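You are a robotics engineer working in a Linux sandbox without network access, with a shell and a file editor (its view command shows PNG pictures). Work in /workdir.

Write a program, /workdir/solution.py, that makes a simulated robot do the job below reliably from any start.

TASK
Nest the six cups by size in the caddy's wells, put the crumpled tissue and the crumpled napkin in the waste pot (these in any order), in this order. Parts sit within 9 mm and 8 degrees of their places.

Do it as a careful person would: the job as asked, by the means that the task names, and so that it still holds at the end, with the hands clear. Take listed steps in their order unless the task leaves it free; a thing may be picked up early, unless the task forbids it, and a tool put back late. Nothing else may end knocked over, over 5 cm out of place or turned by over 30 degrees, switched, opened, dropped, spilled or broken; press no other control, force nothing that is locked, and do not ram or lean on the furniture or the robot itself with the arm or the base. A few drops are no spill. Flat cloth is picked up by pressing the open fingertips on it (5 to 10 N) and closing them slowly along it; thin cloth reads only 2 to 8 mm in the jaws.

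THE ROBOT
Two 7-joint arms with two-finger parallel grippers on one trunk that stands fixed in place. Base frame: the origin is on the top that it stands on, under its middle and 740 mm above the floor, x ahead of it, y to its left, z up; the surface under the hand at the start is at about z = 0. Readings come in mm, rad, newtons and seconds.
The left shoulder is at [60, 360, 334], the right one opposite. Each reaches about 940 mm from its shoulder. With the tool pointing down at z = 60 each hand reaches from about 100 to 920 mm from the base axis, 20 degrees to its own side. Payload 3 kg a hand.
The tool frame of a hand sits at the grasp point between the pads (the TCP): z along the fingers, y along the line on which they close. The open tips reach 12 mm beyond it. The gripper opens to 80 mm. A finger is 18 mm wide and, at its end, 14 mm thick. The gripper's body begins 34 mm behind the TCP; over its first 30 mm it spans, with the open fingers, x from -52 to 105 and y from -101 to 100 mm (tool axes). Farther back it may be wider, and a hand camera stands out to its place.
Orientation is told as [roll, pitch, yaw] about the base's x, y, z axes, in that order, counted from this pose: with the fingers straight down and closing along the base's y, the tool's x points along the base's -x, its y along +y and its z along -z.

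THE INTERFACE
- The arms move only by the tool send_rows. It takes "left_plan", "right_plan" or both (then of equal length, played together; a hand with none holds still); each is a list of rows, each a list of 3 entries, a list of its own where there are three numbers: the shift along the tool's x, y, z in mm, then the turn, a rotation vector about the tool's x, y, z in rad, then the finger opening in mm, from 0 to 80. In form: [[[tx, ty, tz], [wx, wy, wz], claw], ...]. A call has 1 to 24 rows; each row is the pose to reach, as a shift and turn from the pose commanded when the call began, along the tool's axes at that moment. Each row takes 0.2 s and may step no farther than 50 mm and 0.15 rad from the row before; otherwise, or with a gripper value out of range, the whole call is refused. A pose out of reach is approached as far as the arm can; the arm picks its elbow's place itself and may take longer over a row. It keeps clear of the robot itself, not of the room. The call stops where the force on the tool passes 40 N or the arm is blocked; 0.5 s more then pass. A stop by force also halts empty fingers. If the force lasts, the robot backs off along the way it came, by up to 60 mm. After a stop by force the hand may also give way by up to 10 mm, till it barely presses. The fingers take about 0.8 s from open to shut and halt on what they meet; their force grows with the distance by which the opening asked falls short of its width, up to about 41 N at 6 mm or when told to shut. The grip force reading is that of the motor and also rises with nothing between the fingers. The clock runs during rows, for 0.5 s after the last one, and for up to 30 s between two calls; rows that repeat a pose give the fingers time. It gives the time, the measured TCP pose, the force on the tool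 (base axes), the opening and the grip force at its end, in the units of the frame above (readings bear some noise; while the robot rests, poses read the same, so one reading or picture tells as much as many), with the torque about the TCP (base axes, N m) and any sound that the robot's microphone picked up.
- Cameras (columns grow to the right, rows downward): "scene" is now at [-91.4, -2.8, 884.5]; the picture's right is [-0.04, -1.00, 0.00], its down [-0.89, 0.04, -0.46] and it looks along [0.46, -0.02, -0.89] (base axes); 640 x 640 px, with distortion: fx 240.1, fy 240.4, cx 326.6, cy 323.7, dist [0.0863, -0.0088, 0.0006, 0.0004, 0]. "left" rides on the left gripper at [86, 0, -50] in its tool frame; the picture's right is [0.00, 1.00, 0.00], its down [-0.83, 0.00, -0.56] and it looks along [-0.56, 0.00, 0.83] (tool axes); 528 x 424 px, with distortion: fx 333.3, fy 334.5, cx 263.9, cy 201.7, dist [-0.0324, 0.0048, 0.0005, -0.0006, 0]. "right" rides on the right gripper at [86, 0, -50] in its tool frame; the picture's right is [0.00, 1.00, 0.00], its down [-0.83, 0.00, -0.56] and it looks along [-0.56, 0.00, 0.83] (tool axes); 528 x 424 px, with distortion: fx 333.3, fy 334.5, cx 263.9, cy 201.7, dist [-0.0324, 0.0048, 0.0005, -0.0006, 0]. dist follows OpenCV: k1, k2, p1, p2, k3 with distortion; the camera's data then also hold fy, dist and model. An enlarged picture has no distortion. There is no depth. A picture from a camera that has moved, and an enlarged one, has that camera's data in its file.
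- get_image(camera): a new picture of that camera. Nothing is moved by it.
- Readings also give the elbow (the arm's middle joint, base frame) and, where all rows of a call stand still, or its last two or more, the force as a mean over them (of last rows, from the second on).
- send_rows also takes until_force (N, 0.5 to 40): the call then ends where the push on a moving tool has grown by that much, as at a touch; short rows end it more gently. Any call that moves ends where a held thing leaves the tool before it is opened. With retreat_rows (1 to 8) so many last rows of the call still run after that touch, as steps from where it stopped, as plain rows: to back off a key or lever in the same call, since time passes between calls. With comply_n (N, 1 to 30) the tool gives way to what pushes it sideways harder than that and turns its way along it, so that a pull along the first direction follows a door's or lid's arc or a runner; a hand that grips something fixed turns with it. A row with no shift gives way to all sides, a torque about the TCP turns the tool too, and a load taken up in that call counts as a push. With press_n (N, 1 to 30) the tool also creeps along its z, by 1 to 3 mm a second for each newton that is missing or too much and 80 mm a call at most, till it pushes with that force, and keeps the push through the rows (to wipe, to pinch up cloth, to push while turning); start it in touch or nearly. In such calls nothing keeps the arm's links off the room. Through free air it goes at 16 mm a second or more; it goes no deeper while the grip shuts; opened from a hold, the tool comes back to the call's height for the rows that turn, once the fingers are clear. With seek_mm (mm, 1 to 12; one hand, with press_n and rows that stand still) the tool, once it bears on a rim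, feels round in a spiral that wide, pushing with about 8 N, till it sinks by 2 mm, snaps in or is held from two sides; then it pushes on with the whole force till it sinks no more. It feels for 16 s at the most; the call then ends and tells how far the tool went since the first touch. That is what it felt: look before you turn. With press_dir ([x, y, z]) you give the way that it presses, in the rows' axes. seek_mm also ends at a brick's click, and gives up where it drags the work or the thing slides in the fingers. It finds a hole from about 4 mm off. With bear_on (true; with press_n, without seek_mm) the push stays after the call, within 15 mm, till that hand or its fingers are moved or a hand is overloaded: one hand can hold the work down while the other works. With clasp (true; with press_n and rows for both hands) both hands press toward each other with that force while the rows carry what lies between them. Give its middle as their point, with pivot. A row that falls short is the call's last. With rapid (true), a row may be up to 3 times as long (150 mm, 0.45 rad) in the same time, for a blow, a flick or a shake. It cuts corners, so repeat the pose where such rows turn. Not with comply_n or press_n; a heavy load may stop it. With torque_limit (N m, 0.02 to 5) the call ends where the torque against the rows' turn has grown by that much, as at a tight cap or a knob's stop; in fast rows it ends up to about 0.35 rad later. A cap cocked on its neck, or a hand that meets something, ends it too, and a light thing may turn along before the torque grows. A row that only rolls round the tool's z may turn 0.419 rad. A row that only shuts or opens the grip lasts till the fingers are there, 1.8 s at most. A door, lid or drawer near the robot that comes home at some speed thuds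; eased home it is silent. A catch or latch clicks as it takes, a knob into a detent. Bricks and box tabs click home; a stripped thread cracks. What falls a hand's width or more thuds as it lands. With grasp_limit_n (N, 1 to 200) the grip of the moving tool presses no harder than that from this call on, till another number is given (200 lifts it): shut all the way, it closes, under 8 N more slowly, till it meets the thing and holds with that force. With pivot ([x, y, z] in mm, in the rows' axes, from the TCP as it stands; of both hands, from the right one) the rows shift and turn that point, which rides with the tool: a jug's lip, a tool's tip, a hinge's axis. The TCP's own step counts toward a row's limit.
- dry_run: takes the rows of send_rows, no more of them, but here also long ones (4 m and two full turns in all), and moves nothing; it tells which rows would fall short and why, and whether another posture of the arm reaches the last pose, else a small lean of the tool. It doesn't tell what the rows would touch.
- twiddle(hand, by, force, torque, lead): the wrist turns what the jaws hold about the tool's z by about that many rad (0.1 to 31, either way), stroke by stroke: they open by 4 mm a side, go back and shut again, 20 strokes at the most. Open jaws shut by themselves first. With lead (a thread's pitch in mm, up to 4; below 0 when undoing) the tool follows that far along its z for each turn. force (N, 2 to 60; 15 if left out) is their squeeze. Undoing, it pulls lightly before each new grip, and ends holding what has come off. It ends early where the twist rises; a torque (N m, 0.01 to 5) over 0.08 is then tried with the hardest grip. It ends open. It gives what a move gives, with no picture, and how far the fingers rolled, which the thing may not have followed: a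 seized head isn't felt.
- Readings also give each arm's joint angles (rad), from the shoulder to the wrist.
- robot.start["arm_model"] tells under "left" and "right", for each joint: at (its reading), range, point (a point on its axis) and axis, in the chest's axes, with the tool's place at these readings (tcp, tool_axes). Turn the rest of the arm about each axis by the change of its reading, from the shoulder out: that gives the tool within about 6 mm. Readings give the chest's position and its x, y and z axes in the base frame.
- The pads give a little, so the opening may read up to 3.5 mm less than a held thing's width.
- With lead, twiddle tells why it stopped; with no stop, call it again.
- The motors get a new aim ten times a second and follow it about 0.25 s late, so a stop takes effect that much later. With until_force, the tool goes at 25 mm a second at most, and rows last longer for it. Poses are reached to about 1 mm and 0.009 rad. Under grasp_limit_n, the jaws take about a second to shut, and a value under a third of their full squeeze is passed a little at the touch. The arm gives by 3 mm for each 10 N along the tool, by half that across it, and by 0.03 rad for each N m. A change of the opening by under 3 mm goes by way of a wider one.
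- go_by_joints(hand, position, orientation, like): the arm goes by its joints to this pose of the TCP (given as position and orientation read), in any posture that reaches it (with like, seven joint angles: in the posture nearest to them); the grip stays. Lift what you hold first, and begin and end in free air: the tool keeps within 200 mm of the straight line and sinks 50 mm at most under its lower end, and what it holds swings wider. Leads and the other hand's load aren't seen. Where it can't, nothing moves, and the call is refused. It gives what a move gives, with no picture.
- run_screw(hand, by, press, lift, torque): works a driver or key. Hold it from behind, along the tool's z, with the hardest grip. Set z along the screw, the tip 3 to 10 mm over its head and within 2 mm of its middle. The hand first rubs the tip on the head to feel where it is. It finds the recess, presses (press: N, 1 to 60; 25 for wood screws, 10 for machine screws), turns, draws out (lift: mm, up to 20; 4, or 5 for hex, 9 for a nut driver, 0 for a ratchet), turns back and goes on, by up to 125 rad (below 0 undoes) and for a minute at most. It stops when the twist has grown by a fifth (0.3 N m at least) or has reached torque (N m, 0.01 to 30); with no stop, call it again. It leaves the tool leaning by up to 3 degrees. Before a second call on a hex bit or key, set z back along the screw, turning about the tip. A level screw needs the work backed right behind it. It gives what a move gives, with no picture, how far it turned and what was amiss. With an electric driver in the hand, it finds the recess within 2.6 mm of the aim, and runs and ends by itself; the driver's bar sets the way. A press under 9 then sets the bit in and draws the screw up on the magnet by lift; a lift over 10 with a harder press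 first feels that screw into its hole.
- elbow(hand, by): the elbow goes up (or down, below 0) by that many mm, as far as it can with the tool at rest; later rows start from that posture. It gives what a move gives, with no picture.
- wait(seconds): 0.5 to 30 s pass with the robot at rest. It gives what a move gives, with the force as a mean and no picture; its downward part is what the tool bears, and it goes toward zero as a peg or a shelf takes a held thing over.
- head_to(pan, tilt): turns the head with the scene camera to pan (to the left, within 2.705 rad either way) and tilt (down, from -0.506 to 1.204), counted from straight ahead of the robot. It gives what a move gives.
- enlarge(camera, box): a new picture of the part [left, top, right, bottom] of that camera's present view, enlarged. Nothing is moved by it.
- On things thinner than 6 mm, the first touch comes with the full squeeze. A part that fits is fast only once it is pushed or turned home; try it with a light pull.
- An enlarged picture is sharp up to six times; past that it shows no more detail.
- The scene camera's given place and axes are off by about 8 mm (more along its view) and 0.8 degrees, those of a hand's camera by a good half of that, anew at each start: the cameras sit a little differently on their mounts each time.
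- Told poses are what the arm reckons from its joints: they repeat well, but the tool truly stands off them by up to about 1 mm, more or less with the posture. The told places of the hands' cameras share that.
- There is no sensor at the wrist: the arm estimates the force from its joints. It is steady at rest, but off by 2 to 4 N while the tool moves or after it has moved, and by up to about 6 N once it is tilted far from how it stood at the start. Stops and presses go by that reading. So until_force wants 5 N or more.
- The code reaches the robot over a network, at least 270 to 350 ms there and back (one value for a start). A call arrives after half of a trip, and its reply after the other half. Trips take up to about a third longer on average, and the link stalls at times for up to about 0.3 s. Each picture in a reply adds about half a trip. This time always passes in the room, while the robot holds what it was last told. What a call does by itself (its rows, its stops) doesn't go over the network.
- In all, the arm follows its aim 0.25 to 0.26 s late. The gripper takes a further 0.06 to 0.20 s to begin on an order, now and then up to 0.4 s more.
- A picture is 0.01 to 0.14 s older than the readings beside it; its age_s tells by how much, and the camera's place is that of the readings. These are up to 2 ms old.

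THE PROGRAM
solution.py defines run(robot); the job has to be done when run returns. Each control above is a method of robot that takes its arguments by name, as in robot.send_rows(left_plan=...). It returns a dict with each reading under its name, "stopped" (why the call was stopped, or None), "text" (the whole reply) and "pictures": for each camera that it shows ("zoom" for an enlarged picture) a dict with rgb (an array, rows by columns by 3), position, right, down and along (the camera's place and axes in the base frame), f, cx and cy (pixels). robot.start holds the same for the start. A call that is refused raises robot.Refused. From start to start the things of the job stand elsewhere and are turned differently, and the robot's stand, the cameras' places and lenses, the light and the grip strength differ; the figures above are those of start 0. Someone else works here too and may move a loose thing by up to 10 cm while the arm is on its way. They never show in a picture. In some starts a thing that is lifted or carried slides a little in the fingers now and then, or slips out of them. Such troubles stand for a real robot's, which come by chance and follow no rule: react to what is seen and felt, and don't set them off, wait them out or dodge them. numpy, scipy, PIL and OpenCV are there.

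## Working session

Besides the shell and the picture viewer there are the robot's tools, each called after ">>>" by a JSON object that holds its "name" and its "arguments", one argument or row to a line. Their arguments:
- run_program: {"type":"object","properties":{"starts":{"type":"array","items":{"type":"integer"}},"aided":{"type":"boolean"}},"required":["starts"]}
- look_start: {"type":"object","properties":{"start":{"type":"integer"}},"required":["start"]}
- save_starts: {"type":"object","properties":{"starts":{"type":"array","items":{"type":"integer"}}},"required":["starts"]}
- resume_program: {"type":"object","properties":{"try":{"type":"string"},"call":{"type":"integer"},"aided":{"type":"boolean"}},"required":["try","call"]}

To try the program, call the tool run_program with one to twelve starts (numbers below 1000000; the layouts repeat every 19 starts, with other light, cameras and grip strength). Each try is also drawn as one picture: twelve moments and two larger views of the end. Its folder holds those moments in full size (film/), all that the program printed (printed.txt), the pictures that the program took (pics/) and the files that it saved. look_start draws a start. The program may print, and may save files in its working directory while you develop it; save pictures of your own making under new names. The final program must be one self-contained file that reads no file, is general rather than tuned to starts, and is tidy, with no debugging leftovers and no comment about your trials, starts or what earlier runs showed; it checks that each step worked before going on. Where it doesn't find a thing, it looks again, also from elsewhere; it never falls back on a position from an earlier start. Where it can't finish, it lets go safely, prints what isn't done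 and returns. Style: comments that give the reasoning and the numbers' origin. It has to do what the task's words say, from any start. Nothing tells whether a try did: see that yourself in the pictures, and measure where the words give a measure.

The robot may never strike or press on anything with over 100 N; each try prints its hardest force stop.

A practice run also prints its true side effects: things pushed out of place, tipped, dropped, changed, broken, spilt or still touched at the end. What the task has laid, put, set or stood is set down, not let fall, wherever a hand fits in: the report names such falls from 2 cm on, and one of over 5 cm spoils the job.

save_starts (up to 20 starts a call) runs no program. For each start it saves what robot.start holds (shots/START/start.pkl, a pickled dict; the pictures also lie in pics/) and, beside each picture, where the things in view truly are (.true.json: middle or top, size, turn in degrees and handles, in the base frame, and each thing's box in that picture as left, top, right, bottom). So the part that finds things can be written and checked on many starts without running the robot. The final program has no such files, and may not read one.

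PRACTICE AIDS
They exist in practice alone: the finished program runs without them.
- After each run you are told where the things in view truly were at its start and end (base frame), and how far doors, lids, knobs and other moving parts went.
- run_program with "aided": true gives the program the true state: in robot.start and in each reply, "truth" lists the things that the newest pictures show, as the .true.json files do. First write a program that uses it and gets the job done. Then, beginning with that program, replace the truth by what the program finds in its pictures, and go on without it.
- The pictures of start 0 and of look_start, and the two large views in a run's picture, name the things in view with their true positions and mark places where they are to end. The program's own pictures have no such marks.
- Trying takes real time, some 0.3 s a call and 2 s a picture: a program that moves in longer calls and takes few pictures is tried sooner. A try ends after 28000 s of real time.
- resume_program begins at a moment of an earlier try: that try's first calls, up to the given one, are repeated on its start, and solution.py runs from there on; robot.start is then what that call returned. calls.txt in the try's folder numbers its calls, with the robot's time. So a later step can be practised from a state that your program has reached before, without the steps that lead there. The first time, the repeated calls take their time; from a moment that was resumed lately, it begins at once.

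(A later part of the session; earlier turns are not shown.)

```bash
cd /workdir && cat src/d_arm.py src/e_room.py
```

```text
# ---------------------------------------------------------------------------------------------
# Moving the arms
# ---------------------------------------------------------------------------------------------

DOWN = np.diag([-1.0, 1.0, -1.0])   # tool axes at orientation [0, 0, 0]
SIDE = {"left": 1.0, "right": -1.0}
CAMERA_PLACE = np.array([86.0, 0.0, -50.0])   # in the tool frame
CAMERA_SLANT = 0.595   # the hand camera's axis off the tool's z, toward the fingers
WRIST_BACK, WRIST_OFFSET = 207.0, 88.0   # from the arm model: TCP to wrist axis, and its side step
TOUCH = 7.0   # N; the force reading is off by up to 4 N while the tool moves


@dataclass(eq=False)
class Pose:
    """A TCP pose: fingers down, leaned, then turned by yaw (not wrapped, which keeps the wrist's
    winding). The lean turns with the hand, so a held cup stays upright while only yaw changes."""
    at: np.ndarray
    yaw: float
    lean: np.ndarray

    @cached_property
    def axes(self):
        return turn_z(self.yaw) @ Rotation.from_rotvec(self.lean).as_matrix() @ DOWN

    def moved(self, at):
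        return Pose(np.array(at, float), self.yaw, self.lean)

    def at_height(self, z):
        return self.moved(lifted(self.at[:2], z))

    def toward(self, other, share):
        return Pose(self.at + share * (other.at - self.at), self.yaw + share * (other.yaw - self.yaw),
                    self.lean + share * (other.lean - self.lean))

    def to_base(self, points):
        return self.at + points @ self.axes.T

    def to_tool(self, points):
        return (points - self.at) @ self.axes


def pitched(angle):
    """The lean that keeps the jaws' line level; above 0 it raises the camera's side of the hand."""
    return np.array([0.0, angle, 0.0])


class Arm:
    def __init__(self, robot, name):
        self.robot, self.name, self.side = robot, name, SIDE[name]
        self.chest = np.array(robot.start["chest position"])
        self.model = robot.start["arm_model"][name]
        self.shoulder = self.chest + self.model["point"][0]
        self.reply = robot.start
        self.opening = 80.0
        self.aim = self.measured(0.0)
        self.facing = None   # set while it is parked

    def reading(self, what):
        return np.array(self.reply[f"{self.name}_{what}"])

    @property
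    def gap(self):
        return float(self.reading("finger_gap"))

    def measured(self, near_yaw=None):
        near_yaw = self.aim.yaw if near_yaw is None else near_yaw
        turn = Rotation.from_euler("xyz", self.reading("orientation"))
        _, _, z, w = turn.as_quat()
        yaw = near_yaw + wrap(2 * np.arctan2(z, w) - near_yaw)
        return Pose(self.reading("position"), yaw, Rotation.from_matrix(turn_z(-yaw) @ turn.as_matrix()).as_rotvec())

    def forward(self, joints):
        """The TCP and the tool's axes at these joint angles."""
        turn, shift = np.eye(3), self.chest
        for angle, at, point, axis in zip(joints, self.model["at"], self.model["point"], self.model["axis"]):
            place = turn @ point + shift
            turn = turn @ Rotation.from_rotvec((angle - at) * np.array(axis)).as_matrix()
            shift = place - turn @ point
        return turn @ self.model["tcp"] + shift, turn @ np.array(self.model["tool_axes"]).T

    def bearing(self, at):
        return float(np.arctan2(at[1] - self.shoulder[1], at[0] - self.shoulder[0]))

    def wound(self, at, yaw):
        """The same yaw, wound into the last joint's range, whose middle is 45 degrees inward."""
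        middle = self.bearing(at) - self.side * np.pi / 4
        return middle + wrap(yaw - middle)

    def wrist(self, pose):
        """Where the wrist's joint is when it lies toward the shoulder, as it does in easy postures."""
        axis = pose.axes[:, 2]
        back = pose.at - WRIST_BACK * axis
        inward = np.cross(axis, np.cross(self.shoulder - back, axis))
        return back + WRIST_OFFSET * inward / np.linalg.norm(inward)

    def strain(self, pose):
        """A rough cost of a pose for this arm, infinite where it is plainly out of reach.
        It only ranks candidates; dry_run has the last word."""
        span = np.linalg.norm(self.wrist(pose) - self.shoulder)
        twist = abs(pose.yaw - self.bearing(pose.at) + self.side * np.pi / 4)
        # The elbow's range lets shoulder and wrist be 213 to 719 apart, and the arm gains some 40 more
        # at the near end by swinging the wrist aside. The last joint turns 2.86 either way.
        if not 172 < span < 712 or twist > 2.75:
            return np.inf
        return max(0, 290 - span) / 25 + max(0, span - 640) / 25 + max(0, twist - 1.6) ** 2

    def rows(self, poses):
        rows, turn = [], np.zeros(3)
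        for pose in poses:
            short = Rotation.from_matrix(self.aim.axes.T @ pose.axes).as_rotvec()
            # Past half a turn, the same pose has to be told the long way round to follow on smoothly.
            long = short * (1 - 2 * np.pi / max(np.linalg.norm(short), 1e-9))
            turn = min(short, long, key=lambda way: np.linalg.norm(way - turn))
            rows.append([self.aim.to_tool(pose.at).tolist(), turn.tolist(), self.opening])
        return rows

    def between(self, start, goal, share):
        """A pose on the straight way, pushed outward where that would cut in toward the shoulder."""
        pose = start.toward(goal, share)
        least = min(330.0, apart(start.at, self.shoulder), apart(goal.at, self.shoulder))
        pose.at[:2] += (pose.at - self.shoulder)[:2] * max(0.0, least / apart(pose.at, self.shoulder) - 1)
        return pose

    def first_miss(self, *goals):
        """The index of the first of these poses that the arm can't follow from where it is, else None."""
        poses, owners, last = [], [], self.aim
        for index, goal in enumerate(goals):
            count = 1 + int(max(apart(goal.at, last.at) / 200, abs(goal.yaw - last.yaw) / 1.4))
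            poses += [self.between(last, goal, (i + 1) / count) for i in range(count)]
            owners += [index] * count
            last = goal
        try:
            text = self.robot.dry_run(**{f"{self.name}_plan": self.rows(poses)})["text"]
        except self.robot.Refused as why:
            LOG('dry refused %s' % why)  #DEV
            return len(goals) - 1
        if "fall short" in text: LOG('dry %s of %d: %s' % (self.name, len(poses), text[:230]), 2)  #DEV
        short = re.search(r"fall short\D*(\d+)", text)
        return owners[int(short[1]) - 1] if short else None

    def send(self, poses, **options):
        """Play one call's rows. True if the tool got to the last of them."""
        self.facing = None
        try:
            self.reply = self.robot.send_rows(**{f"{self.name}_plan": self.rows(poses)}, **options)
        except self.robot.Refused as refusal:
            raise Setback(f"a move of the {self.name} arm was refused ({refusal})")
        goal, now = poses[-1], self.measured(poses[-1].yaw)
        arrived = (not self.reply["stopped"] and np.linalg.norm(now.at - goal.at) < 6
                   and abs(now.yaw - goal.yaw) + np.linalg.norm(now.lean - goal.lean) < 0.06)
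        if not arrived: LOG('short %s goal %s now %s: %s' % (self.name, goal.at.round(1), now.at.round(1), self.reply["stopped"]))  #DEV
        # Rows count from the commanded pose, which is not reported. After a stop it is the measured
        # one; otherwise half of the difference is taken over, so that no offset can build up.
        self.aim = goal.toward(now, 0.5) if arrived else self.measured((self.aim.yaw + goal.yaw) / 2)
        return arrived

    def attempt(self, goal, step=45.0, **options):
        """Move to a pose, easing in and out. True if it got there without a stop."""
        start = self.aim
        turn = abs(goal.yaw - start.yaw) + np.linalg.norm(goal.lean - start.lean)
        way = np.array([self.between(start, goal, share).at for share in np.linspace(0, 1, 21)])
        length = 20 * np.linalg.norm(np.diff(way, axis=0), axis=1).max()
        count = int(max(length / step, turn / 0.135)) + 1   # a row may go 50 mm and 0.15 rad
        shares = np.cumsum([0.4] + [1.0] * count + [0.4] if count > 1 else [1.0])
        poses = [self.between(start, goal, share) for share in shares / shares[-1]]
        return all(self.send(poses[i:i + 24], **options) for i in range(0, len(poses), 24))

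    def go(self, goal, step=45.0, **options):
        if not self.attempt(goal, step, **options):
            raise Setback(f"the {self.name} arm stopped short ({self.reply['stopped'] or 'out of reach'})")

    def rise(self, z):
        if self.aim.at[2] < z - 1:
            self.attempt(self.aim.at_height(z), step=30.0)

    def press(self, force):
        """Push straight down for 2 s from where the tool touches."""
        self.send([self.aim] * 10, press_n=force, press_dir=self.aim.to_tool(self.aim.at - UP).tolist())
        self.aim = self.measured()

    def fingers(self, opening, **options):
        self.opening = float(np.clip(opening, 0, 80))
        aim = self.aim
        if self.send([aim], **options):
            self.aim = aim

    def park(self, facing=None):
        """Stand the upper arm upright, with the hand high and swung outward: clear of the head
        camera's view and of the other arm. Joints 1 and 3 then share an axis, so the shoulder's
        wide housing can be turned to show its slim side toward the heading `facing`."""
        outward = self.side * 0.55
        facing = outward if facing is None else float(np.clip(facing, -1.5, 1.5))
        if self.facing is not None and abs(facing - self.facing) < 0.15:
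            return
        # The last joint differs with the facing, as a move to the very same pose is skipped.
        joints = [-self.side * facing, 0.0, -self.side * (outward - facing), 1.55, 0.0, 1.59, 0.5 * facing]
        at, axes = self.forward(joints)
        self.rise(300.0)   # a move by joints may sink by 50 mm, and the large stack is 196 high
        try:
            self.reply = self.robot.go_by_joints(
                hand=self.name, position=at.tolist(), like=joints,
                orientation=Rotation.from_matrix(axes @ DOWN).as_euler("xyz").tolist())
            self.aim = self.measured(outward)
        except self.robot.Refused as why:
            LOG('park refused %s' % why)  #DEV
            self.attempt(Pose(at, outward, pitched(0.0)))
        self.facing = facing

    def viewpoint(self, target, yaw, slant, height):
        """The pose at that height from which the hand camera sees target, slant off the vertical."""
        pose = Pose(np.zeros(3), self.wound(target, yaw), pitched(CAMERA_SLANT - slant))
        camera = pose.to_base(CAMERA_PLACE)
        reach = (height + camera[2]) * np.tan(slant - 0.06)   # a little farther from the fingers
        return pose.moved(lifted(target - camera[:2] - reach * unit(yaw), height))

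    def hide_fingers(self, view):
        """Leave them out of a picture, with a margin: 21 wide, 15 thick at the tip and 27 at the hand's body."""
        for side in (-1, 1):
            view.hide(self.measured().to_base(np.array([[x, side * (self.gap / 2 + y), z] for x in (-13, 13)
                                                        for y, z in ((-2, 15), (17, 15), (-2, -34), (32, -34))])))
        return view


# ---------------------------------------------------------------------------------------------
# What stands where, and the room that it leaves for a hand
# ---------------------------------------------------------------------------------------------


def block(xs, ys, zs):
    """Points that fill a box, at most 15 mm apart."""
    sides = [np.linspace(a, b, int((b - a) / 15) + 2) for a, b in (xs, ys, zs)]
    return np.stack(np.meshgrid(*sides), -1).reshape(-1, 3)


def column_distance(points, columns):
    """From each point to the nearest of some upright cylinders (x, y, radius, top), below 0 inside."""
    x, y, radius, top = np.array(columns, float).T
    beside, above = np.hypot(points[:, :1] - x, points[:, 1:2] - y) - radius, points[:, 2:] - top
    return (np.hypot(np.maximum(beside, 0), np.maximum(above, 0)) + np.minimum(np.maximum(beside, above), 0)).min(1)


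# The hand without its fingers, in the tool frame: as told, and measured where nothing was told.
HAND = np.concatenate([
    block((-31, 31), (-103, 103), (-110, -33)),   # the gripper's body
    block((-55, -40), (-18, 18), (-86, -44)),   # the box on its back
    block((40, 113), (-17, 17), (-89, -47)),   # the camera on its stalk
    lifted(95 * around(24), -112.0),   # the arm's last link, whichever way its bulge points
    lifted(60 * around(12), -200.0)])
WRIST_RADIUS = 75.0
WAD_OPENING = 62.0   # a wad's length and 10 mm on either side
OPEN_FINGERS = np.array([[x, side * (WAD_OPENING / 2 + y), z] for side in (-1, 1) for x in (-10, 10)
                         for y, z in ((0, 12), (15, 12), (15, -6), (27, -24))])


class Room:
    def __init__(self, arms):
        self.arms = arms
        # As columns: the camera's post with its clamp, and each arm's plate and upright links.
        self.own = [(0, 0, 30, 900), (0, 0, 55, 80), (55, 0, 40, 40)] + [
            (*arm.shoulder[:2], radius, top) for arm in arms for radius, top in ((105, 30), (80, 150), (65, 650))]
        self.caddy = None
        self.loose = []   # the things on the table
        self.done = dict.fromkeys(ORDER, 0)   # how many are in the caddy

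    def things(self, kind):
        return [thing for thing in self.loose if thing.kind is kind]

    def missing(self, kind):
        return kind.count - self.done[kind] - len(self.things(kind))

    def seat(self, size):
        """The height of the next cup's foot."""
        return BOARD_TOP + self.done[size] * size.pitch

    def mouth(self, size):
        """The radius and height of the ring that the next cup enters: the well's or the top cup's."""
        if self.done[size]:
            return size.radius, self.seat(size) - size.pitch + size.height
        return size.well_radius, size.well_height

    def columns(self, skip=None):
        """The loose things and the two stacks."""
        found = [(*thing.at, thing.kind.radius + 2, thing.kind.height + 2) for thing in self.loose if thing is not skip]
        for size in (SMALL, LARGE):
            radius, top = self.mouth(size)
            found.append((*self.caddy.place(size.well_u), radius + 2, top + 2))
        return found

    def tallest(self):
        return max(top for *_, top in self.columns() + [(POT_TOP,)])

    def distance(self, points, skip=None):
        """From each point to the nearest thing or the wall."""
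        local = lifted(self.caddy.local(points[:, :2]), points[:, 2])
        # The wall is at least 730 ahead, and well behind the farthest thing.
        wall = max([720.0] + [thing.at[0] + 115 for thing in self.loose])
        return np.min([column_distance(points, self.columns(skip)), wall - points[:, 0],
                       box_distance(local, (*BOARD, BOARD_TOP)), box_distance(local - [POT_U, 0, 0], (*POT, POT_TOP))], axis=0)

    def clearance(self, arm, pose, skip=None, shape=HAND):
        """Everything stands on the table, so what is clear at a pose is clear straight above it too."""
        points = pose.to_base(shape)
        gaps = self.distance(np.vstack([points, arm.wrist(pose)]), skip)
        return min(gaps[:-1].min(), gaps[-1] - WRIST_RADIUS, points[:len(HAND), 2].min())

    def cost(self, arm, pose, travel, skip=None, shape=HAND):
        """How awkward it is to come down to a pose from the travel height; infinite under 6 mm of room."""
        strain = max(arm.strain(pose), arm.strain(pose.at_height(travel)))
        room = self.clearance(arm, pose, skip, shape) if strain < np.inf else 0
        if room < 6:
            return np.inf
        # The arm keeps clear of the robot by itself, but near it a refusal is likely.
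        own = column_distance(np.vstack([pose.to_base(HAND), arm.wrist(pose)]), self.own)
        own = min(own[:-1].min(), own[-1] - WRIST_RADIUS)
        return (strain + (max(0, 30 - room) / 9) ** 2 + max(0, 30 - own) / 8
                + 6 * pose.lean @ pose.lean - 5 * min(0, pose.lean[1]))

    def in_sight(self, view, thing):
        """Whether the picture has to show a thing that is there: framed, and with nothing in the way."""
        top = lifted(thing.at + thing.kind.radius * around(8), thing.kind.height)
        rays = top + np.linspace(0.02, 0.9, 40)[:, None, None] * (view.position - top)
        rays = rays[rays[..., 0] > 60]   # the head camera looks past its own post
        return (view.shown(top) == 1 and (self.distance(rays, thing) > 0).all() and (column_distance(rays, self.own) > 0).all()
                and all((np.linalg.norm(rays - arm.shoulder, axis=1) > 145).all() for arm in self.arms))

    def note(self, view, kind, seen):
        """Take over what a picture shows of a kind, and keep what it couldn't have shown."""
        unseen = [old for old in self.things(kind)
                  if all(apart(old.at, new.at) > 30 for new in seen) and not self.in_sight(view, old)]
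        wanted = kind.count - self.done[kind]
        if len(seen) + len(unseen) > wanted:   # one has been moved: most likely the nearest
            unseen.sort(key=lambda old: -min((apart(old.at, new.at) for new in seen), default=0))
        self.loose = [thing for thing in self.loose if thing.kind is not kind] + (seen + unseen)[:wanted]

    def take_stock(self, view, low, high):
        """Find the loose things in a picture, the tall ones first, as they hide what is behind them.
        Returns the cups' rims. What was found is left out of the picture from then on."""
        view.hide(self.caddy.corners(0, np.add(BOARD, 4), 0, BOARD_TOP))
        view.hide(self.caddy.corners(POT_U, np.add(POT, 4), 0, POT_TOP + 2))
        for size in (SMALL, LARGE):
            (radius, top), well = self.mouth(size), self.caddy.place(size.well_u)
            view.hide(cone(lifted(well, BOARD_TOP), size.well_radius + 4, lifted(well, top + 2), radius + 6))
        rims = []
        for size in (LARGE, SMALL):
            found = find_rings(view, size.radius, size.height, low, high)
            self.note(view, size, [Thing(size, ring.at) for ring in found])
            rims += found
            for cup in self.things(size):
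                view.hide(cone(lifted(cup.at, 0), size.foot + 4, lifted(cup.at, size.height + 1), size.radius + 4))
        # Bolts on the robot's plates look creased too.
        self.note(view, WAD, [wad for wad in find_wads(view, low, high)
                              if all(apart(wad.at, column) > column[2] + 15 for column in self.own)])
        return rims

    def free_spots(self, thing):
        """Places where a thing could stand with room for a hand, the nearest to the table's middle first."""
        spots = grid([280, -400], [601, 401], 40.0).reshape(-1, 2)
        rooms = np.minimum(self.distance(lifted(spots, 5.0), thing), column_distance(lifted(spots, 5.0), self.own))
        spots = [spot for spot, room in zip(spots, rooms) if room > thing.kind.radius + 45 and apart(spot, thing.at) > 100
                 and all(apart(spot, other.at) > 150 for other in self.loose if other is not thing)]
        return sorted(spots, key=lambda spot: apart(spot, MIDDLE))
```

```bash
cd /workdir && cat src/f_job.py src/z_dev.py; cat build.py lg.sh ed.py xb.sh
```

```text
# ---------------------------------------------------------------------------------------------
# The job
# ---------------------------------------------------------------------------------------------

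YAWS = np.arange(24) * np.pi / 12
# Leaning the camera's side down by more than 0.2 would show it a held cup's rim edge on.
CUP_LEANS = np.array([pitched(angle) for angle in (0.0, 0.15, 0.3, -0.18)])
STEEP_LEANS = np.array([pitched(angle) for angle in (0.43, 0.55)])   # too poor a hold and view for nesting
WAD_LEANS = np.array([pitched(angle) for angle in (0.0, 0.15, 0.3, 0.45, -0.15, -0.3, -0.45)])
POT_LEANS = np.array([[roll, pitch, 0] for roll in (0.0, 0.12, -0.12) for pitch in (0.0, 0.1, 0.2, 0.3, 0.4)])
SPREAD = 3.5   # the gap asked beyond the touch: presses with about 20 N and leaves the cup round
WAD_GRIP_Z, WAD_GRIP_N = 21.0, 15.0   # the tips then reach 4 mm under a wad's widest part
SEATING_N = 30.0   # brings a cup that sticks to within 2 mm of its seat
DRY_RUNS = 24   # for one plan
ROUNDS, PATIENCE = 30, 6   # rounds in all, and failed ones in a row, before giving up


@dataclass
class Plan:
    cost: float
    arm: Arm
    thing: Thing
    pick: Pose
    place: Pose
    travel: float   # the TCP's height on the way


@dataclass
class Hold:
    """A held cup: the middles of its rim and foot, in the tool frame."""
    size: CupSize
    rim: np.ndarray
    foot: np.ndarray
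    bias: np.ndarray   # where the camera sees the rim, less where it is: up to 4 mm from so close

    def standing(self, pose, foot):
        """The pose, nearly the given one, that has the cup upright with its foot at that place."""
        axis = turn_z(-pose.yaw) @ pose.axes @ (self.rim - self.foot)
        upright = Pose(np.zeros(3), pose.yaw, pose.lean + np.cross(axis / np.linalg.norm(axis), UP))
        return upright.moved(foot - upright.to_base(self.foot))


class Job:
    def __init__(self, robot):
        self.robot = robot
        self.arms = [Arm(robot, name) for name in SIDE]
        self.room = Room(self.arms)
        self.mounts = {camera: np.zeros(6) for camera in ("scene", *SIDE)}
        self.setbacks = dict.fromkeys(self.arms, 0)
        self.doubt = False   # whether the stacks have to be counted afresh

    # ----- Looking -----

    def head_view(self):
        """The table in two enlargements; the plain picture has only 4 mm a pixel there."""
        whole = View("scene", self.robot.start["pictures"]["scene"])
        low, high = TABLE
        corners = whole.project(np.array([[x, y, z] for x in (low[0], high[0]) for y in (low[1], high[1]) for z in (0, 100)]))
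        left, right = corners[:, 0].min(), corners[:, 0].max()
        row, side = (corners[:, 1].min() + corners[:, 1].max()) / 2, (right - left) / 2 + 4
        tiles = [self.robot.enlarge(camera="scene", box=[int(x), int(row - side / 2), int(x) + int(side), int(row - side / 2) + int(side)])
                 for x in (left, right - side)]
        return View("scene", joined(*(tile["pictures"]["zoom"] for tile in tiles))).mounted(self.mounts["scene"])

    def picture(self, arm):
        return View(arm.name, self.robot.get_image(camera=arm.name)["pictures"][arm.name]).mounted(self.mounts[arm.name])

    def hand_view(self, arm):
        return arm.hide_fingers(self.picture(arm))

    def look_from(self, arm, target, yaw, slant, height):
        """A picture of target from about that direction; None if the arm can't get there."""
        for other in self.arms:
            if other is not arm:
                other.park()
        arm.rise(self.room.tallest() + 50)
        height = max(height, self.room.tallest() + 55)
        for turn in (0.0, 0.45, -0.45, 0.9, -0.9):
            pose = arm.viewpoint(target, yaw + turn, slant, height)
            if arm.strain(pose) < 4 and self.room.clearance(arm, pose) > 30 and arm.first_miss(pose) is None:
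                arm.opening = 80.0
                arm.go(pose)
                return self.hand_view(arm)

    def search_views(self, arm):
        """Pictures from above of this arm's half of the table, first of what its shoulder hides."""
        for x, y, turn in ((250, 380, -1.6), (520, 300, -0.6), (220, 130, 0.0), (560, 30, 0.0), (300, 450, 1.2)):
            target = np.array([x, arm.side * y], float)
            view = self.look_from(arm, target, arm.bearing(target) + arm.side * turn, 0.25, 360.0)
            if view:
                yield view

    def find_caddy(self):
        """Park the arms and find the caddy; returns the picture that shows it."""
        for _ in range(2):
            for arm in self.arms:
                arm.park()
            view = self.head_view()
            caddy = find_caddy(view, *TABLE)
            if caddy:
                self.room.caddy = caddy
                return view
        raise Setback("the caddy is not to be seen")

    def well_rings(self, view, caddy):
        rings = [trace_ring(view, caddy.place(size.well_u), size.well_radius, size.well_height, 6.0, 0.5)
                 for size in (SMALL, LARGE)]
        return [ring for ring in rings if ring]

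    def calibrate(self):
        """Correct the three cameras' mounts: a foot has only 5 mm of play in its well. Each hand looks
        at the wells from three sides, heights and slants, and at the cups on its half of the table."""
        room = self.room
        view = self.find_caddy()
        rings = self.well_rings(view, room.caddy) + room.take_stock(view, *TABLE)
        for arm in self.arms:
            for turn, slant, height in ((-1.7, 0.15, 230.0), (-0.5, 0.5, 225.0), (0.9, 0.25, 300.0)):
                at = room.caddy.at
                view = self.look_from(arm, at, arm.bearing(at) + arm.side * turn, slant, height)
                caddy = view and find_caddy(view, at - 120, at + 120)
                if caddy:
                    room.caddy = caddy
                    rings += self.well_rings(view, caddy) + room.take_stock(view, *TABLE)
            for view in islice(self.search_views(arm), 2):
                rings += room.take_stock(view, *TABLE)
        self.mounts, misfit = fit_mounts(rings)
        LOG('calibrated %d rings misfit %.2f %s' % (len(rings), misfit, [(c, sum(r.view.camera == c for r in rings)) for c in self.mounts]))  #DEV
        _pk.dump(self.mounts, open('mounts.pkl', 'wb'))  #DEV
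        if misfit > 1.5 or any(sum(ring.view.camera == camera for ring in rings) < 4 for camera in self.mounts):
            raise Setback("the cameras don't agree yet")

    def recount(self):
        """Count both stacks afresh from above: a cup that is missed may have dropped into its place."""
        room = self.room
        for size in (SMALL, LARGE):
            well = room.caddy.place(size.well_u)
            for arm in sorted(self.arms, key=lambda arm: abs(apart(well, arm.shoulder) - 450)):
                view = self.look_from(arm, well, arm.bearing(well), 0.15, room.mouth(size)[1] + 100)
                count = count_stack(view, size, well) if view else 0
                LOG('recount %s %d' % (size.name, count))  #DEV
                if count or (view and not room.done[size]):
                    room.done[size] = count
                    break
            else:
                raise Setback(f"the stack of {size.name}s is not to be seen")
        self.doubt = False

    def survey(self, kinds):
        """Bring the places up to date. What the head camera misses of these kinds, the hands search for."""
        room = self.room
        room.take_stock(self.find_caddy(), *TABLE)
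        if self.doubt:
            self.recount()
            room.take_stock(self.find_caddy(), *TABLE)
        views = chain.from_iterable(self.search_views(arm) for arm in self.arms)
        while any(room.missing(kind) for kind in kinds):
            view = next(views, None)
            if view is None:
                self.doubt = True
                break
            LOG('searching')  #DEV
            room.take_stock(view, *TABLE)
        for arm in self.arms:
            arm.park()
        CHECK_ROOM(self.room)  #DEV

    # ----- Planning -----

    def travel_height(self, kind):
        """High enough for what hangs under the hand to pass 22 mm over everything."""
        return max(250.0, self.room.tallest() + kind.height + 22)

    def rated(self, arm, at, yaws, leans, travel, **how):
        """The usable poses at a place, each with its cost."""
        poses = [Pose(at, arm.wound(at, yaw), lean) for yaw in yaws for lean in leans]
        costs = [self.room.cost(arm, pose, travel, **how) for pose in poses]
        return {pose: cost for pose, cost in zip(poses, costs) if cost < np.inf}

    def picks(self, arm, thing, leans, travel):
        """The usable poses for taking hold of a thing."""
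        kind = thing.kind
        if kind is not WAD:
            return self.rated(arm, lifted(thing.at, kind.height - kind.depth), YAWS, leans, travel, skip=thing)
        picks = self.rated(arm, lifted(thing.at, WAD_GRIP_Z), YAWS, leans, travel, skip=thing,
                           shape=np.vstack([HAND, OPEN_FINGERS]))
        # The narrower the grip, the deeper the fingers can go into the pot.
        return {pose: cost + (thing.width(pose.yaw + np.pi / 2) - 35) / 4 for pose, cost in picks.items()}

    def pot_places(self, arm, travel):
        """The jaws only fit along the pot's long side, and the stacks beside it want the hand leaned
        away. The first wad goes to the far wall, the second beside it, onto its shoulder."""
        u, lowest = ((10.0, 48.0), (-8.0, 57.0))[self.room.done[WAD]]
        at, yaw, places = self.room.caddy.place(POT_U + u), self.room.caddy.yaw, {}
        for z, turn in product((lowest, lowest + 5, 70.0), (0, 1)):
            rated = self.rated(arm, lifted(at, z), [yaw + turn * np.pi], (-1) ** turn * POT_LEANS, travel)
            places |= {pose: cost + (z - lowest) / 2.5 + 15 * abs(pose.lean[0]) for pose, cost in rated.items()}
        return places

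    def places(self, arm, thing, leans, travel, spot=None):
        """The usable poses for setting a thing down on a spot of the table, else in the caddy."""
        room, kind = self.room, thing.kind
        if spot is not None:
            return self.picks(arm, replace(thing, at=spot), leans, travel)
        if kind is WAD:
            return self.pot_places(arm, travel)
        at = lifted(room.caddy.place(kind.well_u), room.seat(kind) + kind.height - kind.depth)
        return self.rated(arm, at, YAWS, leans, travel, skip=thing)

    def plan(self, things, arms, spot=None):
        """The easiest way to move one of these things that an arm can really follow, or None.
        A cup has to keep its lean from pick to place."""
        options = []
        for arm, thing in product(arms, things):
            travel = self.travel_height(thing.kind)
            cup_leans = CUP_LEANS if spot is None else np.vstack([CUP_LEANS, STEEP_LEANS])
            for leans in [WAD_LEANS] if thing.kind is WAD else cup_leans[:, None]:
                picks = self.picks(arm, thing, leans, travel)
                options.append((arm, thing, travel, picks, picks and self.places(arm, thing, leans, travel, spot)))
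        return self.choose(options)

    def choose(self, options):
        """Try the best pairs of pick and place in dry runs. A refused pose also counts against that
        arm's other poses there, most against the like ones, so that unlike ways get their turn."""
        for tries in range(DRY_RUNS):
            plans = [Plan(picks[pick] + places[place] + 0.1 * abs(pick.yaw - place.yaw) + self.setbacks[arm]
                          + apart(pick.at, arm.shoulder) / 1000, arm, thing, pick, place, travel)
                     for arm, thing, travel, picks, places in options
                     for pick, place in product(sorted(picks, key=picks.get)[:8], sorted(places, key=places.get)[:8])]
            if not plans:
                return None
            plan = min(plans, key=lambda plan: plan.cost)
            arm, over_pick, over_place = plan.arm, plan.pick.at_height(plan.travel), plan.place.at_height(plan.travel)
            for idle in self.arms:
                if idle is not arm:
                    nearest = min(plan.pick.at, plan.place.at, key=lambda at: apart(at, idle.shoulder))
                    idle.park(idle.bearing(nearest) if apart(nearest, idle.shoulder) < 300 else None)
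            miss = arm.first_miss(over_pick, plan.pick, over_pick, over_place, plan.place)
            if miss is None:
                LOG('plan %s %s at %s cost %.1f pick yaw %.2f lean %.2f room %.0f place yaw %.2f lean %s z %.0f room %.0f refusals %d' % (arm.name, plan.thing.kind.name, plan.thing.at.round(), plan.cost, plan.pick.yaw, plan.pick.lean[1], self.room.clearance(arm, plan.pick, plan.thing), plan.place.yaw, plan.place.lean[:2].round(2), plan.place.at[2], self.room.clearance(arm, plan.place, plan.thing), tries))  #DEV
                return plan
            refused = plan.pick if miss < 3 else plan.place
            for poses in (poses for option in options if option[0] is arm for poses in option[3:]):
                poses.pop(refused, None)
                for pose in poses:
                    unlike = np.append((pose.lean - refused.lean) / 0.1, pose.yaw - refused.yaw)
                    poses[pose] += (0.8 + 3 * np.exp(-unlike @ unlike)) * (apart(pose.at, refused.at) < 25)

    def make_way(self, thing):
        """Where no arm can take a thing straight to the caddy: set aside a large cup that crowds it or
        its well, or else set the thing itself down where both arms reach it."""
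        ends = [thing.at, self.room.caddy.place(getattr(thing.kind, "well_u", POT_U))]
        crowding = [cup for cup in self.room.things(LARGE)
                    if thing.kind is SMALL and min(apart(cup.at, end) for end in ends) < 160]
        for mover in crowding + [thing] * (apart(thing.at, MIDDLE) > 130):
            for spot in self.room.free_spots(mover)[:6:2]:
                plan = self.plan([mover], self.arms, spot)
                if plan:
                    return plan, spot
        raise Setback(f"no arm has a clear way to a {thing.kind.name}")

    # ----- Handling -----

    def confirm(self, arm, thing, shaded=False):
        """Look for a thing where it was. Someone may have moved it, or a neighbour, meanwhile.
        Close under the hand a rim is shaded and partly hidden, so less of it has to do."""
        view, kind, room = self.hand_view(arm), thing.kind, self.room
        if shaded and kind is not WAD:
            shown = view.shown(lifted(thing.at + kind.radius * SPOKES, kind.height))
            ring = trace_ring(view, thing.at, kind.radius, kind.height, 6.0, max(0.2, 0.55 * shown))
            LOG('near ring %s of %.2f' % (ring and (round(ring.share, 2), round(ring.radius, 1)), shown), 2)  #DEV
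            if ring:
                room.loose.append(Thing(kind, ring.at))
        else:
            room.take_stock(view, thing.at - 160, thing.at + 160)
< truncated lines 276-314 >
...eros(3) if seen is None else seen - hold.bias - rim
        LOG('hold slid %s gap %.1f' % (seen if seen is None else slid[2].round(1), arm.gap), 2)  #DEV
        if afresh or abs(slid[2]) > 2:
            rim, foot = rim + slid, foot + slid
            view.hide(cone(rim + hold.bias, 0.0, rim + hold.bias, size.radius + 2))   # it may hide the foot
            found = find_foot(view, size, foot)
            LOG('   foot moved %s' % (None if found is None else (found - foot).round(1),), 2)  #DEV
            foot = foot if found is None else found
        CHECK_HOLD(size, rim, foot)  #DEV
        view.hide(cone(foot, size.foot + 1.5, rim + hold.bias, size.radius + 3))
        return replace(hold, rim=pose.to_tool(rim), foot=pose.to_tool(foot)), arm.hide_fingers(view)

    def pick_cup(self, plan):
        arm, size = plan.arm, plan.thing.kind
        if self.lower(arm, plan.pick) > 3:
            raise Setback(f"the fingers met something over the {size.name}")
        arm.fingers(size.touch + SPREAD)
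        # The spread fingers have centred the cup on themselves; it still stands on the table.
        pose = arm.measured()
        rim, foot = (lifted(pose.at[:2], z) for z in (size.height, 0.0))
        seen = find_held_rim(self.picture(arm), size, rim)
        LOG('spread gap %.1f bias %s' % (arm.gap, seen if seen is None else (seen - rim)[2]), 2)  #DEV
        if seen is None or abs(seen - rim)[2] > 7:
            raise Setback(f"the fingers are not in the {size.name}")
        self.room.loose.remove(plan.thing)
        # The next look is taken just off the table, where a poor hold would do no harm.
        arm.go(pose.at_height(pose.at[2] + 15), step=10.0)
        hold, _ = self.see_hold(arm, Hold(size, pose.to_tool(rim), pose.to_tool(foot), seen - rim), afresh=True)
        if arm.measured().to_base(hold.foot)[2] < 10:
            raise Setback(f"the {size.name} slides off the fingers")
        return hold

    def see_mouth(self, view, size, near):
        """The middle of the ring that the cup is to enter. None if the caddy has been moved."""
        radius, top = self.room.mouth(size)
        ring = trace_ring(view, near, radius, top, 6.0)
        LOG('mouth %s' % (ring and (ring.at.round(1), (ring.at - near).round(1), round(ring.radius - radius, 2), round(ring.share, 2)),), 2)  #DEV
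        if ring and abs(ring.radius - radius) < 1.5:
            return ring.at

    def refind_caddy(self, plan):
        """With a thing in hand: find the caddy again, and a pose for setting the thing down in it."""
        arm, room = plan.arm, self.room
        arm.rise(plan.travel)
        at = room.caddy.at
        room.caddy = find_caddy(self.hand_view(arm), at - 130, at + 130) or room.caddy
        places = self.places(arm, plan.thing, [plan.pick.lean], plan.travel)
        onward = self.choose([(arm, plan.thing, plan.travel, {arm.aim: 0.0}, places)])
        if onward is None:
            raise Setback("the caddy is out of this arm's reach")
        return replace(plan, place=onward.place)

    def nest(self, plan, hold):
        """Carry a held cup to its well and seat it."""
        arm, size, room = plan.arm, hold.size, self.room
        for _ in range(3):
            well, (_, top) = room.caddy.place(size.well_u), room.mouth(size)
            arm.go(hold.standing(plan.place, lifted(well, plan.travel - size.height)), step=35.0)
            hold, view = self.see_hold(arm, hold)
            mouth = self.see_mouth(view, size, well)
            if mouth is not None:
                arm.go(hold.standing(plan.place, lifted(mouth, top + 12)), step=25.0)
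                # From here the cup hides half of the mouth, so this look only tells that it is still there.
                hold, view = self.see_hold(arm, hold)
                again = self.see_mouth(view, size, mouth)
                if again is not None and apart(again, mouth) < 4:
                    # Aiming 1 mm under the seat keeps the push small, though a stop comes 0.25 s late.
                    short = self.lower(arm, hold.standing(plan.place, lifted(mouth, room.seat(size) - 1)))
                    LOG('seated short %.1f force %s' % (short, arm.reading('force')), 2)  #DEV
                    if 5 < short < 14:   # the walls rub before the cup is home
                        arm.press(SEATING_N)
                        LOG('pressed to %.1f force %s' % (arm.aim.at[2] - hold.standing(plan.place, lifted(mouth, room.seat(size) - 1)).at[2], arm.reading('force')), 2)  #DEV
                    if short < 14:   # on the well's edge it would be 22, on a rim 57
                        return self.leave_stack(arm, size)
            plan = self.refind_caddy(plan)
        raise Setback(f"the {size.name} doesn't go into its place")

    def leave_stack(self, arm, size):
        """Let go, and check that the stack has grown by one nested cup."""
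        room = self.room
        arm.fingers(size.slim)
        arm.go(arm.aim.at_height(room.seat(size) + size.height + 90), step=25.0)
        if count_stack(self.hand_view(arm), size, room.caddy.place(size.well_u)) != room.done[size] + 1:
            raise Setback(f"the {size.name} isn't seen in its stack")
        room.done[size] += 1

    def stand(self, arm, hold, pose, spot):
        """Set a held cup down on the table."""
        arm.go(hold.standing(pose, lifted(spot, arm.measured().to_base(hold.foot)[2])), step=35.0)
        hold, _ = self.see_hold(arm, hold)
        arm.go(hold.standing(pose, lifted(spot, 15.0)), step=25.0)
        self.lower(arm, hold.standing(pose, lifted(spot, -1.0)))
        arm.fingers(hold.size.slim)
        self.room.loose.append(Thing(hold.size, spot))

    def move_cup(self, plan, spot):
        arm, size = plan.arm, plan.thing.kind
        try:
            hold = self.pick_cup(plan)
        except Setback:
            self.lower(arm, plan.pick.at_height(min(arm.aim.at[2], plan.pick.at[2] + 3)))
            arm.fingers(size.slim)
            raise
        try:
            arm.go(arm.aim.at_height(plan.travel), step=30.0)
            if spot is None:
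                self.nest(plan, hold)
            else:
                self.stand(arm, hold, plan.place, spot)
        except Setback as why:
            LOG('carry setback: %s' % why)  #DEV
            self.doubt = True
            if arm.opening > size.slim:   # still spread: take the cup back to where it stood
                arm.rise(plan.travel)
                self.stand(arm, hold, plan.pick, plan.thing.at)
            raise

    def check_wad(self, arm):
        if arm.gap < 15:
            raise Setback("the wad is not in the jaws")

    def bin(self, plan):
        """Carry a held wad into the pot, let go of it there, and see that it stays."""
        arm, room = plan.arm, self.room
        for _ in range(3):
            self.check_wad(arm)
            arm.go(plan.place.at_height(plan.travel), step=35.0)
            plan = self.refind_caddy(plan)
            over = plan.place.at_height(plan.travel)
            arm.go(over, step=35.0)
            self.check_wad(arm)
            before = self.picture(arm)
            arm.go(over.at_height(POT_TOP + 40), step=25.0)
            if not pot_in_place(self.hand_view(arm), room.caddy):
                arm.rise(plan.travel)
                continue
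            # A finger is 14.5 thick up to 6 behind the TCP and then gains 0.66 a mm. Opened by 4, both
            # have to fit the pot's 90 with 4 to spare, or they would wedge and lift the caddy.
            spare = (86 - 4 - arm.gap) / 2 - 14.5
            short = self.lower(arm, over.at_height(max(plan.place.at[2], POT_TOP - 6 - max(spare, 0) / 0.66)))
            LOG('pot gap %.1f z %.1f short %.1f' % (arm.gap, arm.aim.at[2], short))  #DEV
            if arm.aim.at[2] < POT_TOP:   # the wad hangs under the TCP, so it is inside
                arm.fingers(arm.gap + 4)
            arm.go(over, step=20.0)
            if pot_change(before, self.picture(arm), room.caddy) > 250:   # a wad covers 1000
                room.done[WAD] += 1
                return
            arm.fingers(0.0, grasp_limit_n=WAD_GRIP_N)   # it may have stuck between the fingers
        raise Setback("the wad doesn't go into the pot")

    def lay(self, arm, pose):
        """Lay a held wad on the table."""
        arm.go(pose.at_height(arm.aim.at[2]), step=35.0)
        arm.go(pose.at_height(pose.at[2] + 25), step=25.0)
        self.lower(arm, pose)
        arm.fingers(WAD_OPENING)

    def move_wad(self, plan, spot):
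        arm = plan.arm
        if self.lower(arm, plan.pick) > 4:
            raise Setback("the fingers met something beside the wad")
        arm.fingers(0.0, grasp_limit_n=WAD_GRIP_N)
        LOG('wad gap %.1f' % arm.gap, 2)  #DEV
        self.room.loose.remove(plan.thing)
        try:
            self.check_wad(arm)
            arm.go(arm.aim.at_height(plan.travel), step=30.0)
            self.check_wad(arm)
            if spot is None:
                self.bin(plan)
            else:
                self.lay(arm, plan.place)
        except Setback as why:
            LOG('carry setback: %s' % why)  #DEV
            if arm.opening == 0 and arm.gap > 15:   # still held: take it back to where it lay
                arm.rise(plan.travel)
                self.lay(arm, plan.pick)
            raise

    # ----- The whole -----

    def one_round(self, kind):
        # Cups that aren't accounted for could be hit; wads are too low for that.
        self.survey({SMALL, LARGE, kind})
        things = self.room.things(kind)
        if not things:
            raise Setback(f"no further {kind.name} is to be seen")
        plan, spot = self.plan(things, self.arms), None
        if plan is None:
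            plan, spot = self.make_way(things[0])
        try:
            plan = self.approach(plan, spot)
            (self.move_wad if plan.thing.kind is WAD else self.move_cup)(plan, spot)
        except Setback:
            self.setbacks[plan.arm] += 0.3   # in time the other arm gets a turn
            raise

    def unfinished(self):
        return [kind for kind in ORDER if self.room.done[kind] < kind.count]

    def work(self):
        calibrated, checked, failures = False, False, 0
        for _ in range(ROUNDS):
            try:
                if not calibrated:
                    self.calibrate()
                    calibrated = True
                if self.unfinished():
                    self.one_round(self.unfinished()[0])
                else:
                    self.find_caddy()
                    self.recount()
                    checked = not self.unfinished()
                failures = 0
            except Setback as why:
                print(f"Setback: {why}.")
                failures += 1
            if checked or failures == PATIENCE:
                break
        for arm in self.arms:
            arm.park()
        for kind in self.unfinished():
            print(f"Not done: only {self.room.done[kind]} of the {kind.count} {kind.name}s are in the caddy.")
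        print("The job is done." if checked else "The job could not be finished and checked.")


def run(robot):
    robot = SPY(robot)  #DEV
    Job(robot).work()

import pickle as _pk
_S = {'t': 0.0, 'truth': [], 'n': 0, 'log': open('log.txt', 'w') if __name__ != 'vis' else None}
def LOG(text, level=1):
    if _S['log'] is None: return
    line = '%6.1f #%d %s' % (_S['t'], _S['n'], str(text).replace('np.float64', '').replace('array', '').replace('\n', ' '))
    _S['log'].write(line + '\n'); _S['log'].flush()
_print = print
def print(*a):
    LOG(' '.join(map(str, a))); _print(*a)
class SPY:
    def __init__(s, r): s.r, s.start, s.Refused = r, r.start, r.Refused
    def __getattr__(s, n):
        def f(**k):
            _S['n'] += 1
            rep = getattr(s.r, n)(**k)
            _S['t'] = rep.get('time_s', _S['t'])
            if rep.get('truth'):
                _S['truth'] = rep['truth'] + ([o for o in _S['truth'] if o not in rep['truth']] if n == 'enlarge' and _S.get('last') == 'enlarge' else [])
            _S['last'] = n
            if n in ('get_image', 'enlarge'):
                import sys; fr = sys._getframe(); tags = []
                while fr: tags.append(fr.f_code.co_name); fr = fr.f_back
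                p = list(rep['pictures'].values())[0]
                _S.setdefault('pics', []).append(dict(n=_S['n'], position=p['position'], cx=p['cx'], tags=tags[1:7], truth=rep.get('truth'), rep={a: b for a, b in rep.items() if a not in ('pictures', 'truth', 'text')}))
                _pk.dump(_S['pics'], open('pics.pkl', 'wb'))
            if rep.get('stopped') and 'as much as was asked' not in rep['stopped']: LOG('STOP %s %s' % (n, rep['stopped']))
            if 'thud' in rep.get('text', '') or 'ound' in rep.get('text', '').replace('round', ''): LOG('TEXT ' + rep['text'][:300])
            return rep
        return f
def _near(kind, at):
    key = {'small cup': 'small', 'large cup': 'large', 'paper wad': 'crumpled', 'caddy': 'caddy'}[kind]
    c = [o for o in _S['truth'] if key in o['name']]
    return min(c, key=lambda o: apart(o['centre'], at)) if c else None
def CHECK_THING(t):
    o = _near(t.kind.name, t.at)
    LOG('seen %s %s err %s' % (t.kind.name, t.at.round(1), o and (t.at - o['centre'][:2]).round(1)), 2)
def CHECK_ROOM(room):
    o = _near('caddy', room.caddy.at)
    out = 'survey caddy %s %.0f err %s' % (room.caddy.at.round(), np.degrees(wrap(room.caddy.yaw)), o and ((room.caddy.at - o['centre'][:2]).round(), round(np.degrees(wrap(room.caddy.yaw - np.radians(o['yaw']))), 1)))
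    for t in room.loose:
        o = _near(t.kind.name, t.at); out += ' %s%s%s' % (t.kind.name[0], t.at.round().astype(int), 'e%.0f' % apart(o['centre'], t.at) if o else '')
    LOG(out)
def CHECK_HOLD(size, rim, foot):
    o = _near(size.name, rim)
    if o and abs(o['centre'][2] - (rim + foot)[2] / 2) < 40: LOG('   true: mid err %s tilt %s (seen %.1f) foot z err %.1f' % (((rim + foot) / 2 - o['centre']).round(1), o['tilt'], np.degrees(apart(rim, foot) / size.height), foot[2] - o['foot_top_z'][0]), 2)
import sys,re
parts=['a_head','b_things','c_view','d_arm','e_room','f_job']
s=''.join(open(f'/workdir/src/{p}.py').read() for p in parts)
if 'final' in sys.argv:
    s=''.join(l for l in s.splitlines(True) if not l.rstrip().endswith('#DEV'))
    s=re.sub(r'Refused as why:\n(?!.*why)','Refused:\n',s)
else: s+=open('/workdir/src/z_dev.py').read()
open('/workdir/solution.py','w').write(s); compile(s,'solution.py','exec'); print(len(s.splitlines()),'lines')
#!/bin/bash
# lg.sh RUN [extra grep -v]
grep -v "score\|contrast\|survey\|short r\|short l\|wall ${2:+\|$2}" runs/$1/log.txt | cut -c1-${W:-170}

def sub(f,a,b,cnt=1):
    f='/workdir/src/'+f; s=open(f).read(); assert a in s,(f,a); open(f,'w').write(s.replace(a,b,cnt))
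def between(f,a,b,new):
    f='/workdir/src/'+f; s=open(f).read(); i=s.index(a); j=s.index(b,i); open(f,'w').write(s[:i]+new+s[j:])
#!/bin/bash
python3 build.py; cat $1 >> solution.py
```

```bash
cd /workdir && sed -n 268,320p src/f_job.py; ls runs | tail -12; cat vis.py; cat t24.py; cat show.py
```

```text
        if shaded and kind is not WAD:
            shown = view.shown(lifted(thing.at + kind.radius * SPOKES, kind.height))
            ring = trace_ring(view, thing.at, kind.radius, kind.height, 6.0, max(0.2, 0.55 * shown))
            LOG('near ring %s of %.2f' % (ring and (round(ring.share, 2), round(ring.radius, 1)), shown), 2)  #DEV
            if ring:
                room.loose.append(Thing(kind, ring.at))
        else:
            room.take_stock(view, thing.at - 160, thing.at + 160)
        room.loose = [other for other in room.loose if other is not thing]
        seen = [new for new in room.things(kind) if apart(new.at, thing.at) < 20]
        if not seen:
            raise Setback(f"the {kind.name} is no longer where it was")
        CHECK_THING(seen[0])  #DEV
        return seen[0]

    def approach(self, plan, spot):
        """Come down until the fingertips are 14 mm over the thing, looking on the way.
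        Returns the plan, with the thing's place as seen from there."""
        arm, kind = plan.arm, plan.thing.kind
        arm.opening = WAD_OPENING if kind is WAD else kind.slim
        arm.go(plan.pick.at_height(plan.travel))
        thing = self.confirm(arm, plan.thing)
        if kind is WAD or self.room.clearance(arm, plan.pick, thing) < 6:   # only now is a wad's width well seen
            plan = self.plan([thing], [arm], spot)
            if plan is None:
                raise Setback(f"there is no room round the {kind.name}")
            arm.go(plan.pick.at_height(plan.travel))
        near = lifted(thing.at, kind.height + (26 if kind is WAD else 40))
        arm.go(plan.pick.moved(near), step=25.0)
        thing = self.confirm(arm, thing, shaded=True)
        return replace(plan, thing=thing, pick=plan.pick.moved(lifted(thing.at, plan.pick.at[2])))

    def lower(self, arm, pose):
        """Move over a pose, then down to it, stopping at a touch. Returns how far it stopped short."""
        arm.go(pose.at_height(arm.aim.at[2]), step=25.0)
        arm.attempt(pose, step=20.0, until_force=TOUCH)
        return arm.measured().at[2] - pose.at[2]

    def see_hold(self, arm, hold, afresh=False):
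        """Check that the cup still hangs on the fingers, and measure it again if it has slid or if
        asked to. Returns the hold, and the picture with cup and fingers left out."""
        size, pose, view = hold.size, arm.measured(), self.picture(arm)
        if arm.gap > arm.opening - 1:   # nothing holds the fingers back
            raise Setback(f"the {size.name} is not on the fingers")
        rim, foot = pose.to_base(hold.rim), pose.to_base(hold.foot)
        seen = find_held_rim(view, size, rim + hold.bias)
        slid = np.zeros(3) if seen is None else seen - hold.bias - rim
        LOG('hold slid %s gap %.1f' % (seen if seen is None else slid[2].round(1), arm.gap), 2)  #DEV
        if afresh or abs(slid[2]) > 2:
            rim, foot = rim + slid, foot + slid
            view.hide(cone(rim + hold.bias, 0.0, rim + hold.bias, size.radius + 2))   # it may hide the foot
            found = find_foot(view, size, foot)
            LOG('   foot moved %s' % (None if found is None else (found - foot).round(1),), 2)  #DEV
028_start0
028_start1
028_start2
028_start3
028_start4
028_start5
029_start1
029_start12
029_start14
029_start16
029_start2
029_start5
import numpy as np,cv2,dev,time,json,glob,geo
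for f in ('a_head','b_things','c_view','d_arm','e_room','f_job','z_dev'): exec(open('/workdir/src/'+f+'.py').read(),globals())
print=_print
def LOG(t,l=1): print('  ',t)
def pic(f):
    d=geo.load(f.replace('.png','')); 
    for k in ('position','right','down','along'): d[k]=np.array(d[k])
    V=View('scene' if 'zoom' in f else 'left' if 'left' in f else 'right',d); m=f.split('/pics')[0]+'/mounts.pkl'
    import os
    return V.mounted(_pk.load(open(m,'rb'))[V.camera]) if os.path.exists(m) else V
def hand_pose(V):
    # tool pose from the told camera
    c,s=np.cos(.595),np.sin(.595); C=np.array([[0,1,0],[-c,0,-s],[-s,0,c]]); axes=np.array([V.picture[k] for k in ('right','down','along')]).T@C
    return V.picture['position']-axes@CAMERA_PLACE,axes
import sys,glob,show,mont
fs=[]
for a in sys.argv[2:]:
    run,n=a.split(':'); P=show.files(glob.glob('runs/'+run)[0]); fs.append(P[max(k for k in P if k<=int(n))]['file'])
print(fs); mont.mont(fs,cols=int(sys.argv[1]),w=480)
"""python3 show.py RUN COLS n n n … : pictures by the log's call numbers"""
import sys,pickle,glob,json,numpy as np,mont
def files(run):
    P=pickle.load(open(run+'/pics.pkl','rb')); F=[f for f in sorted(glob.glob(run+'/pics/*.json'),key=lambda f:int(f.split('/')[-1].split('_')[0])) if '/000_' not in f and 'true' not in f]
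    out={}; j=0
    for p in P:
        while j<len(F):
            d=json.load(open(F[j])); j+=1
            if np.allclose(d['position'],p['position'],atol=.2) and abs(d['cx']-p['cx'])<.2: p['file']=F[j-1].replace('.json','.png'); out[p['n']]=p; break
    return out
if __name__=='__main__':
    run=glob.glob('runs/'+sys.argv[1])[0]; P=files(run)
    fs=[P[max(k for k in P if k<=int(n))]['file'] for n in sys.argv[3:]]; print(fs); mont.mont(fs,cols=int(sys.argv[2]),w=528)
```

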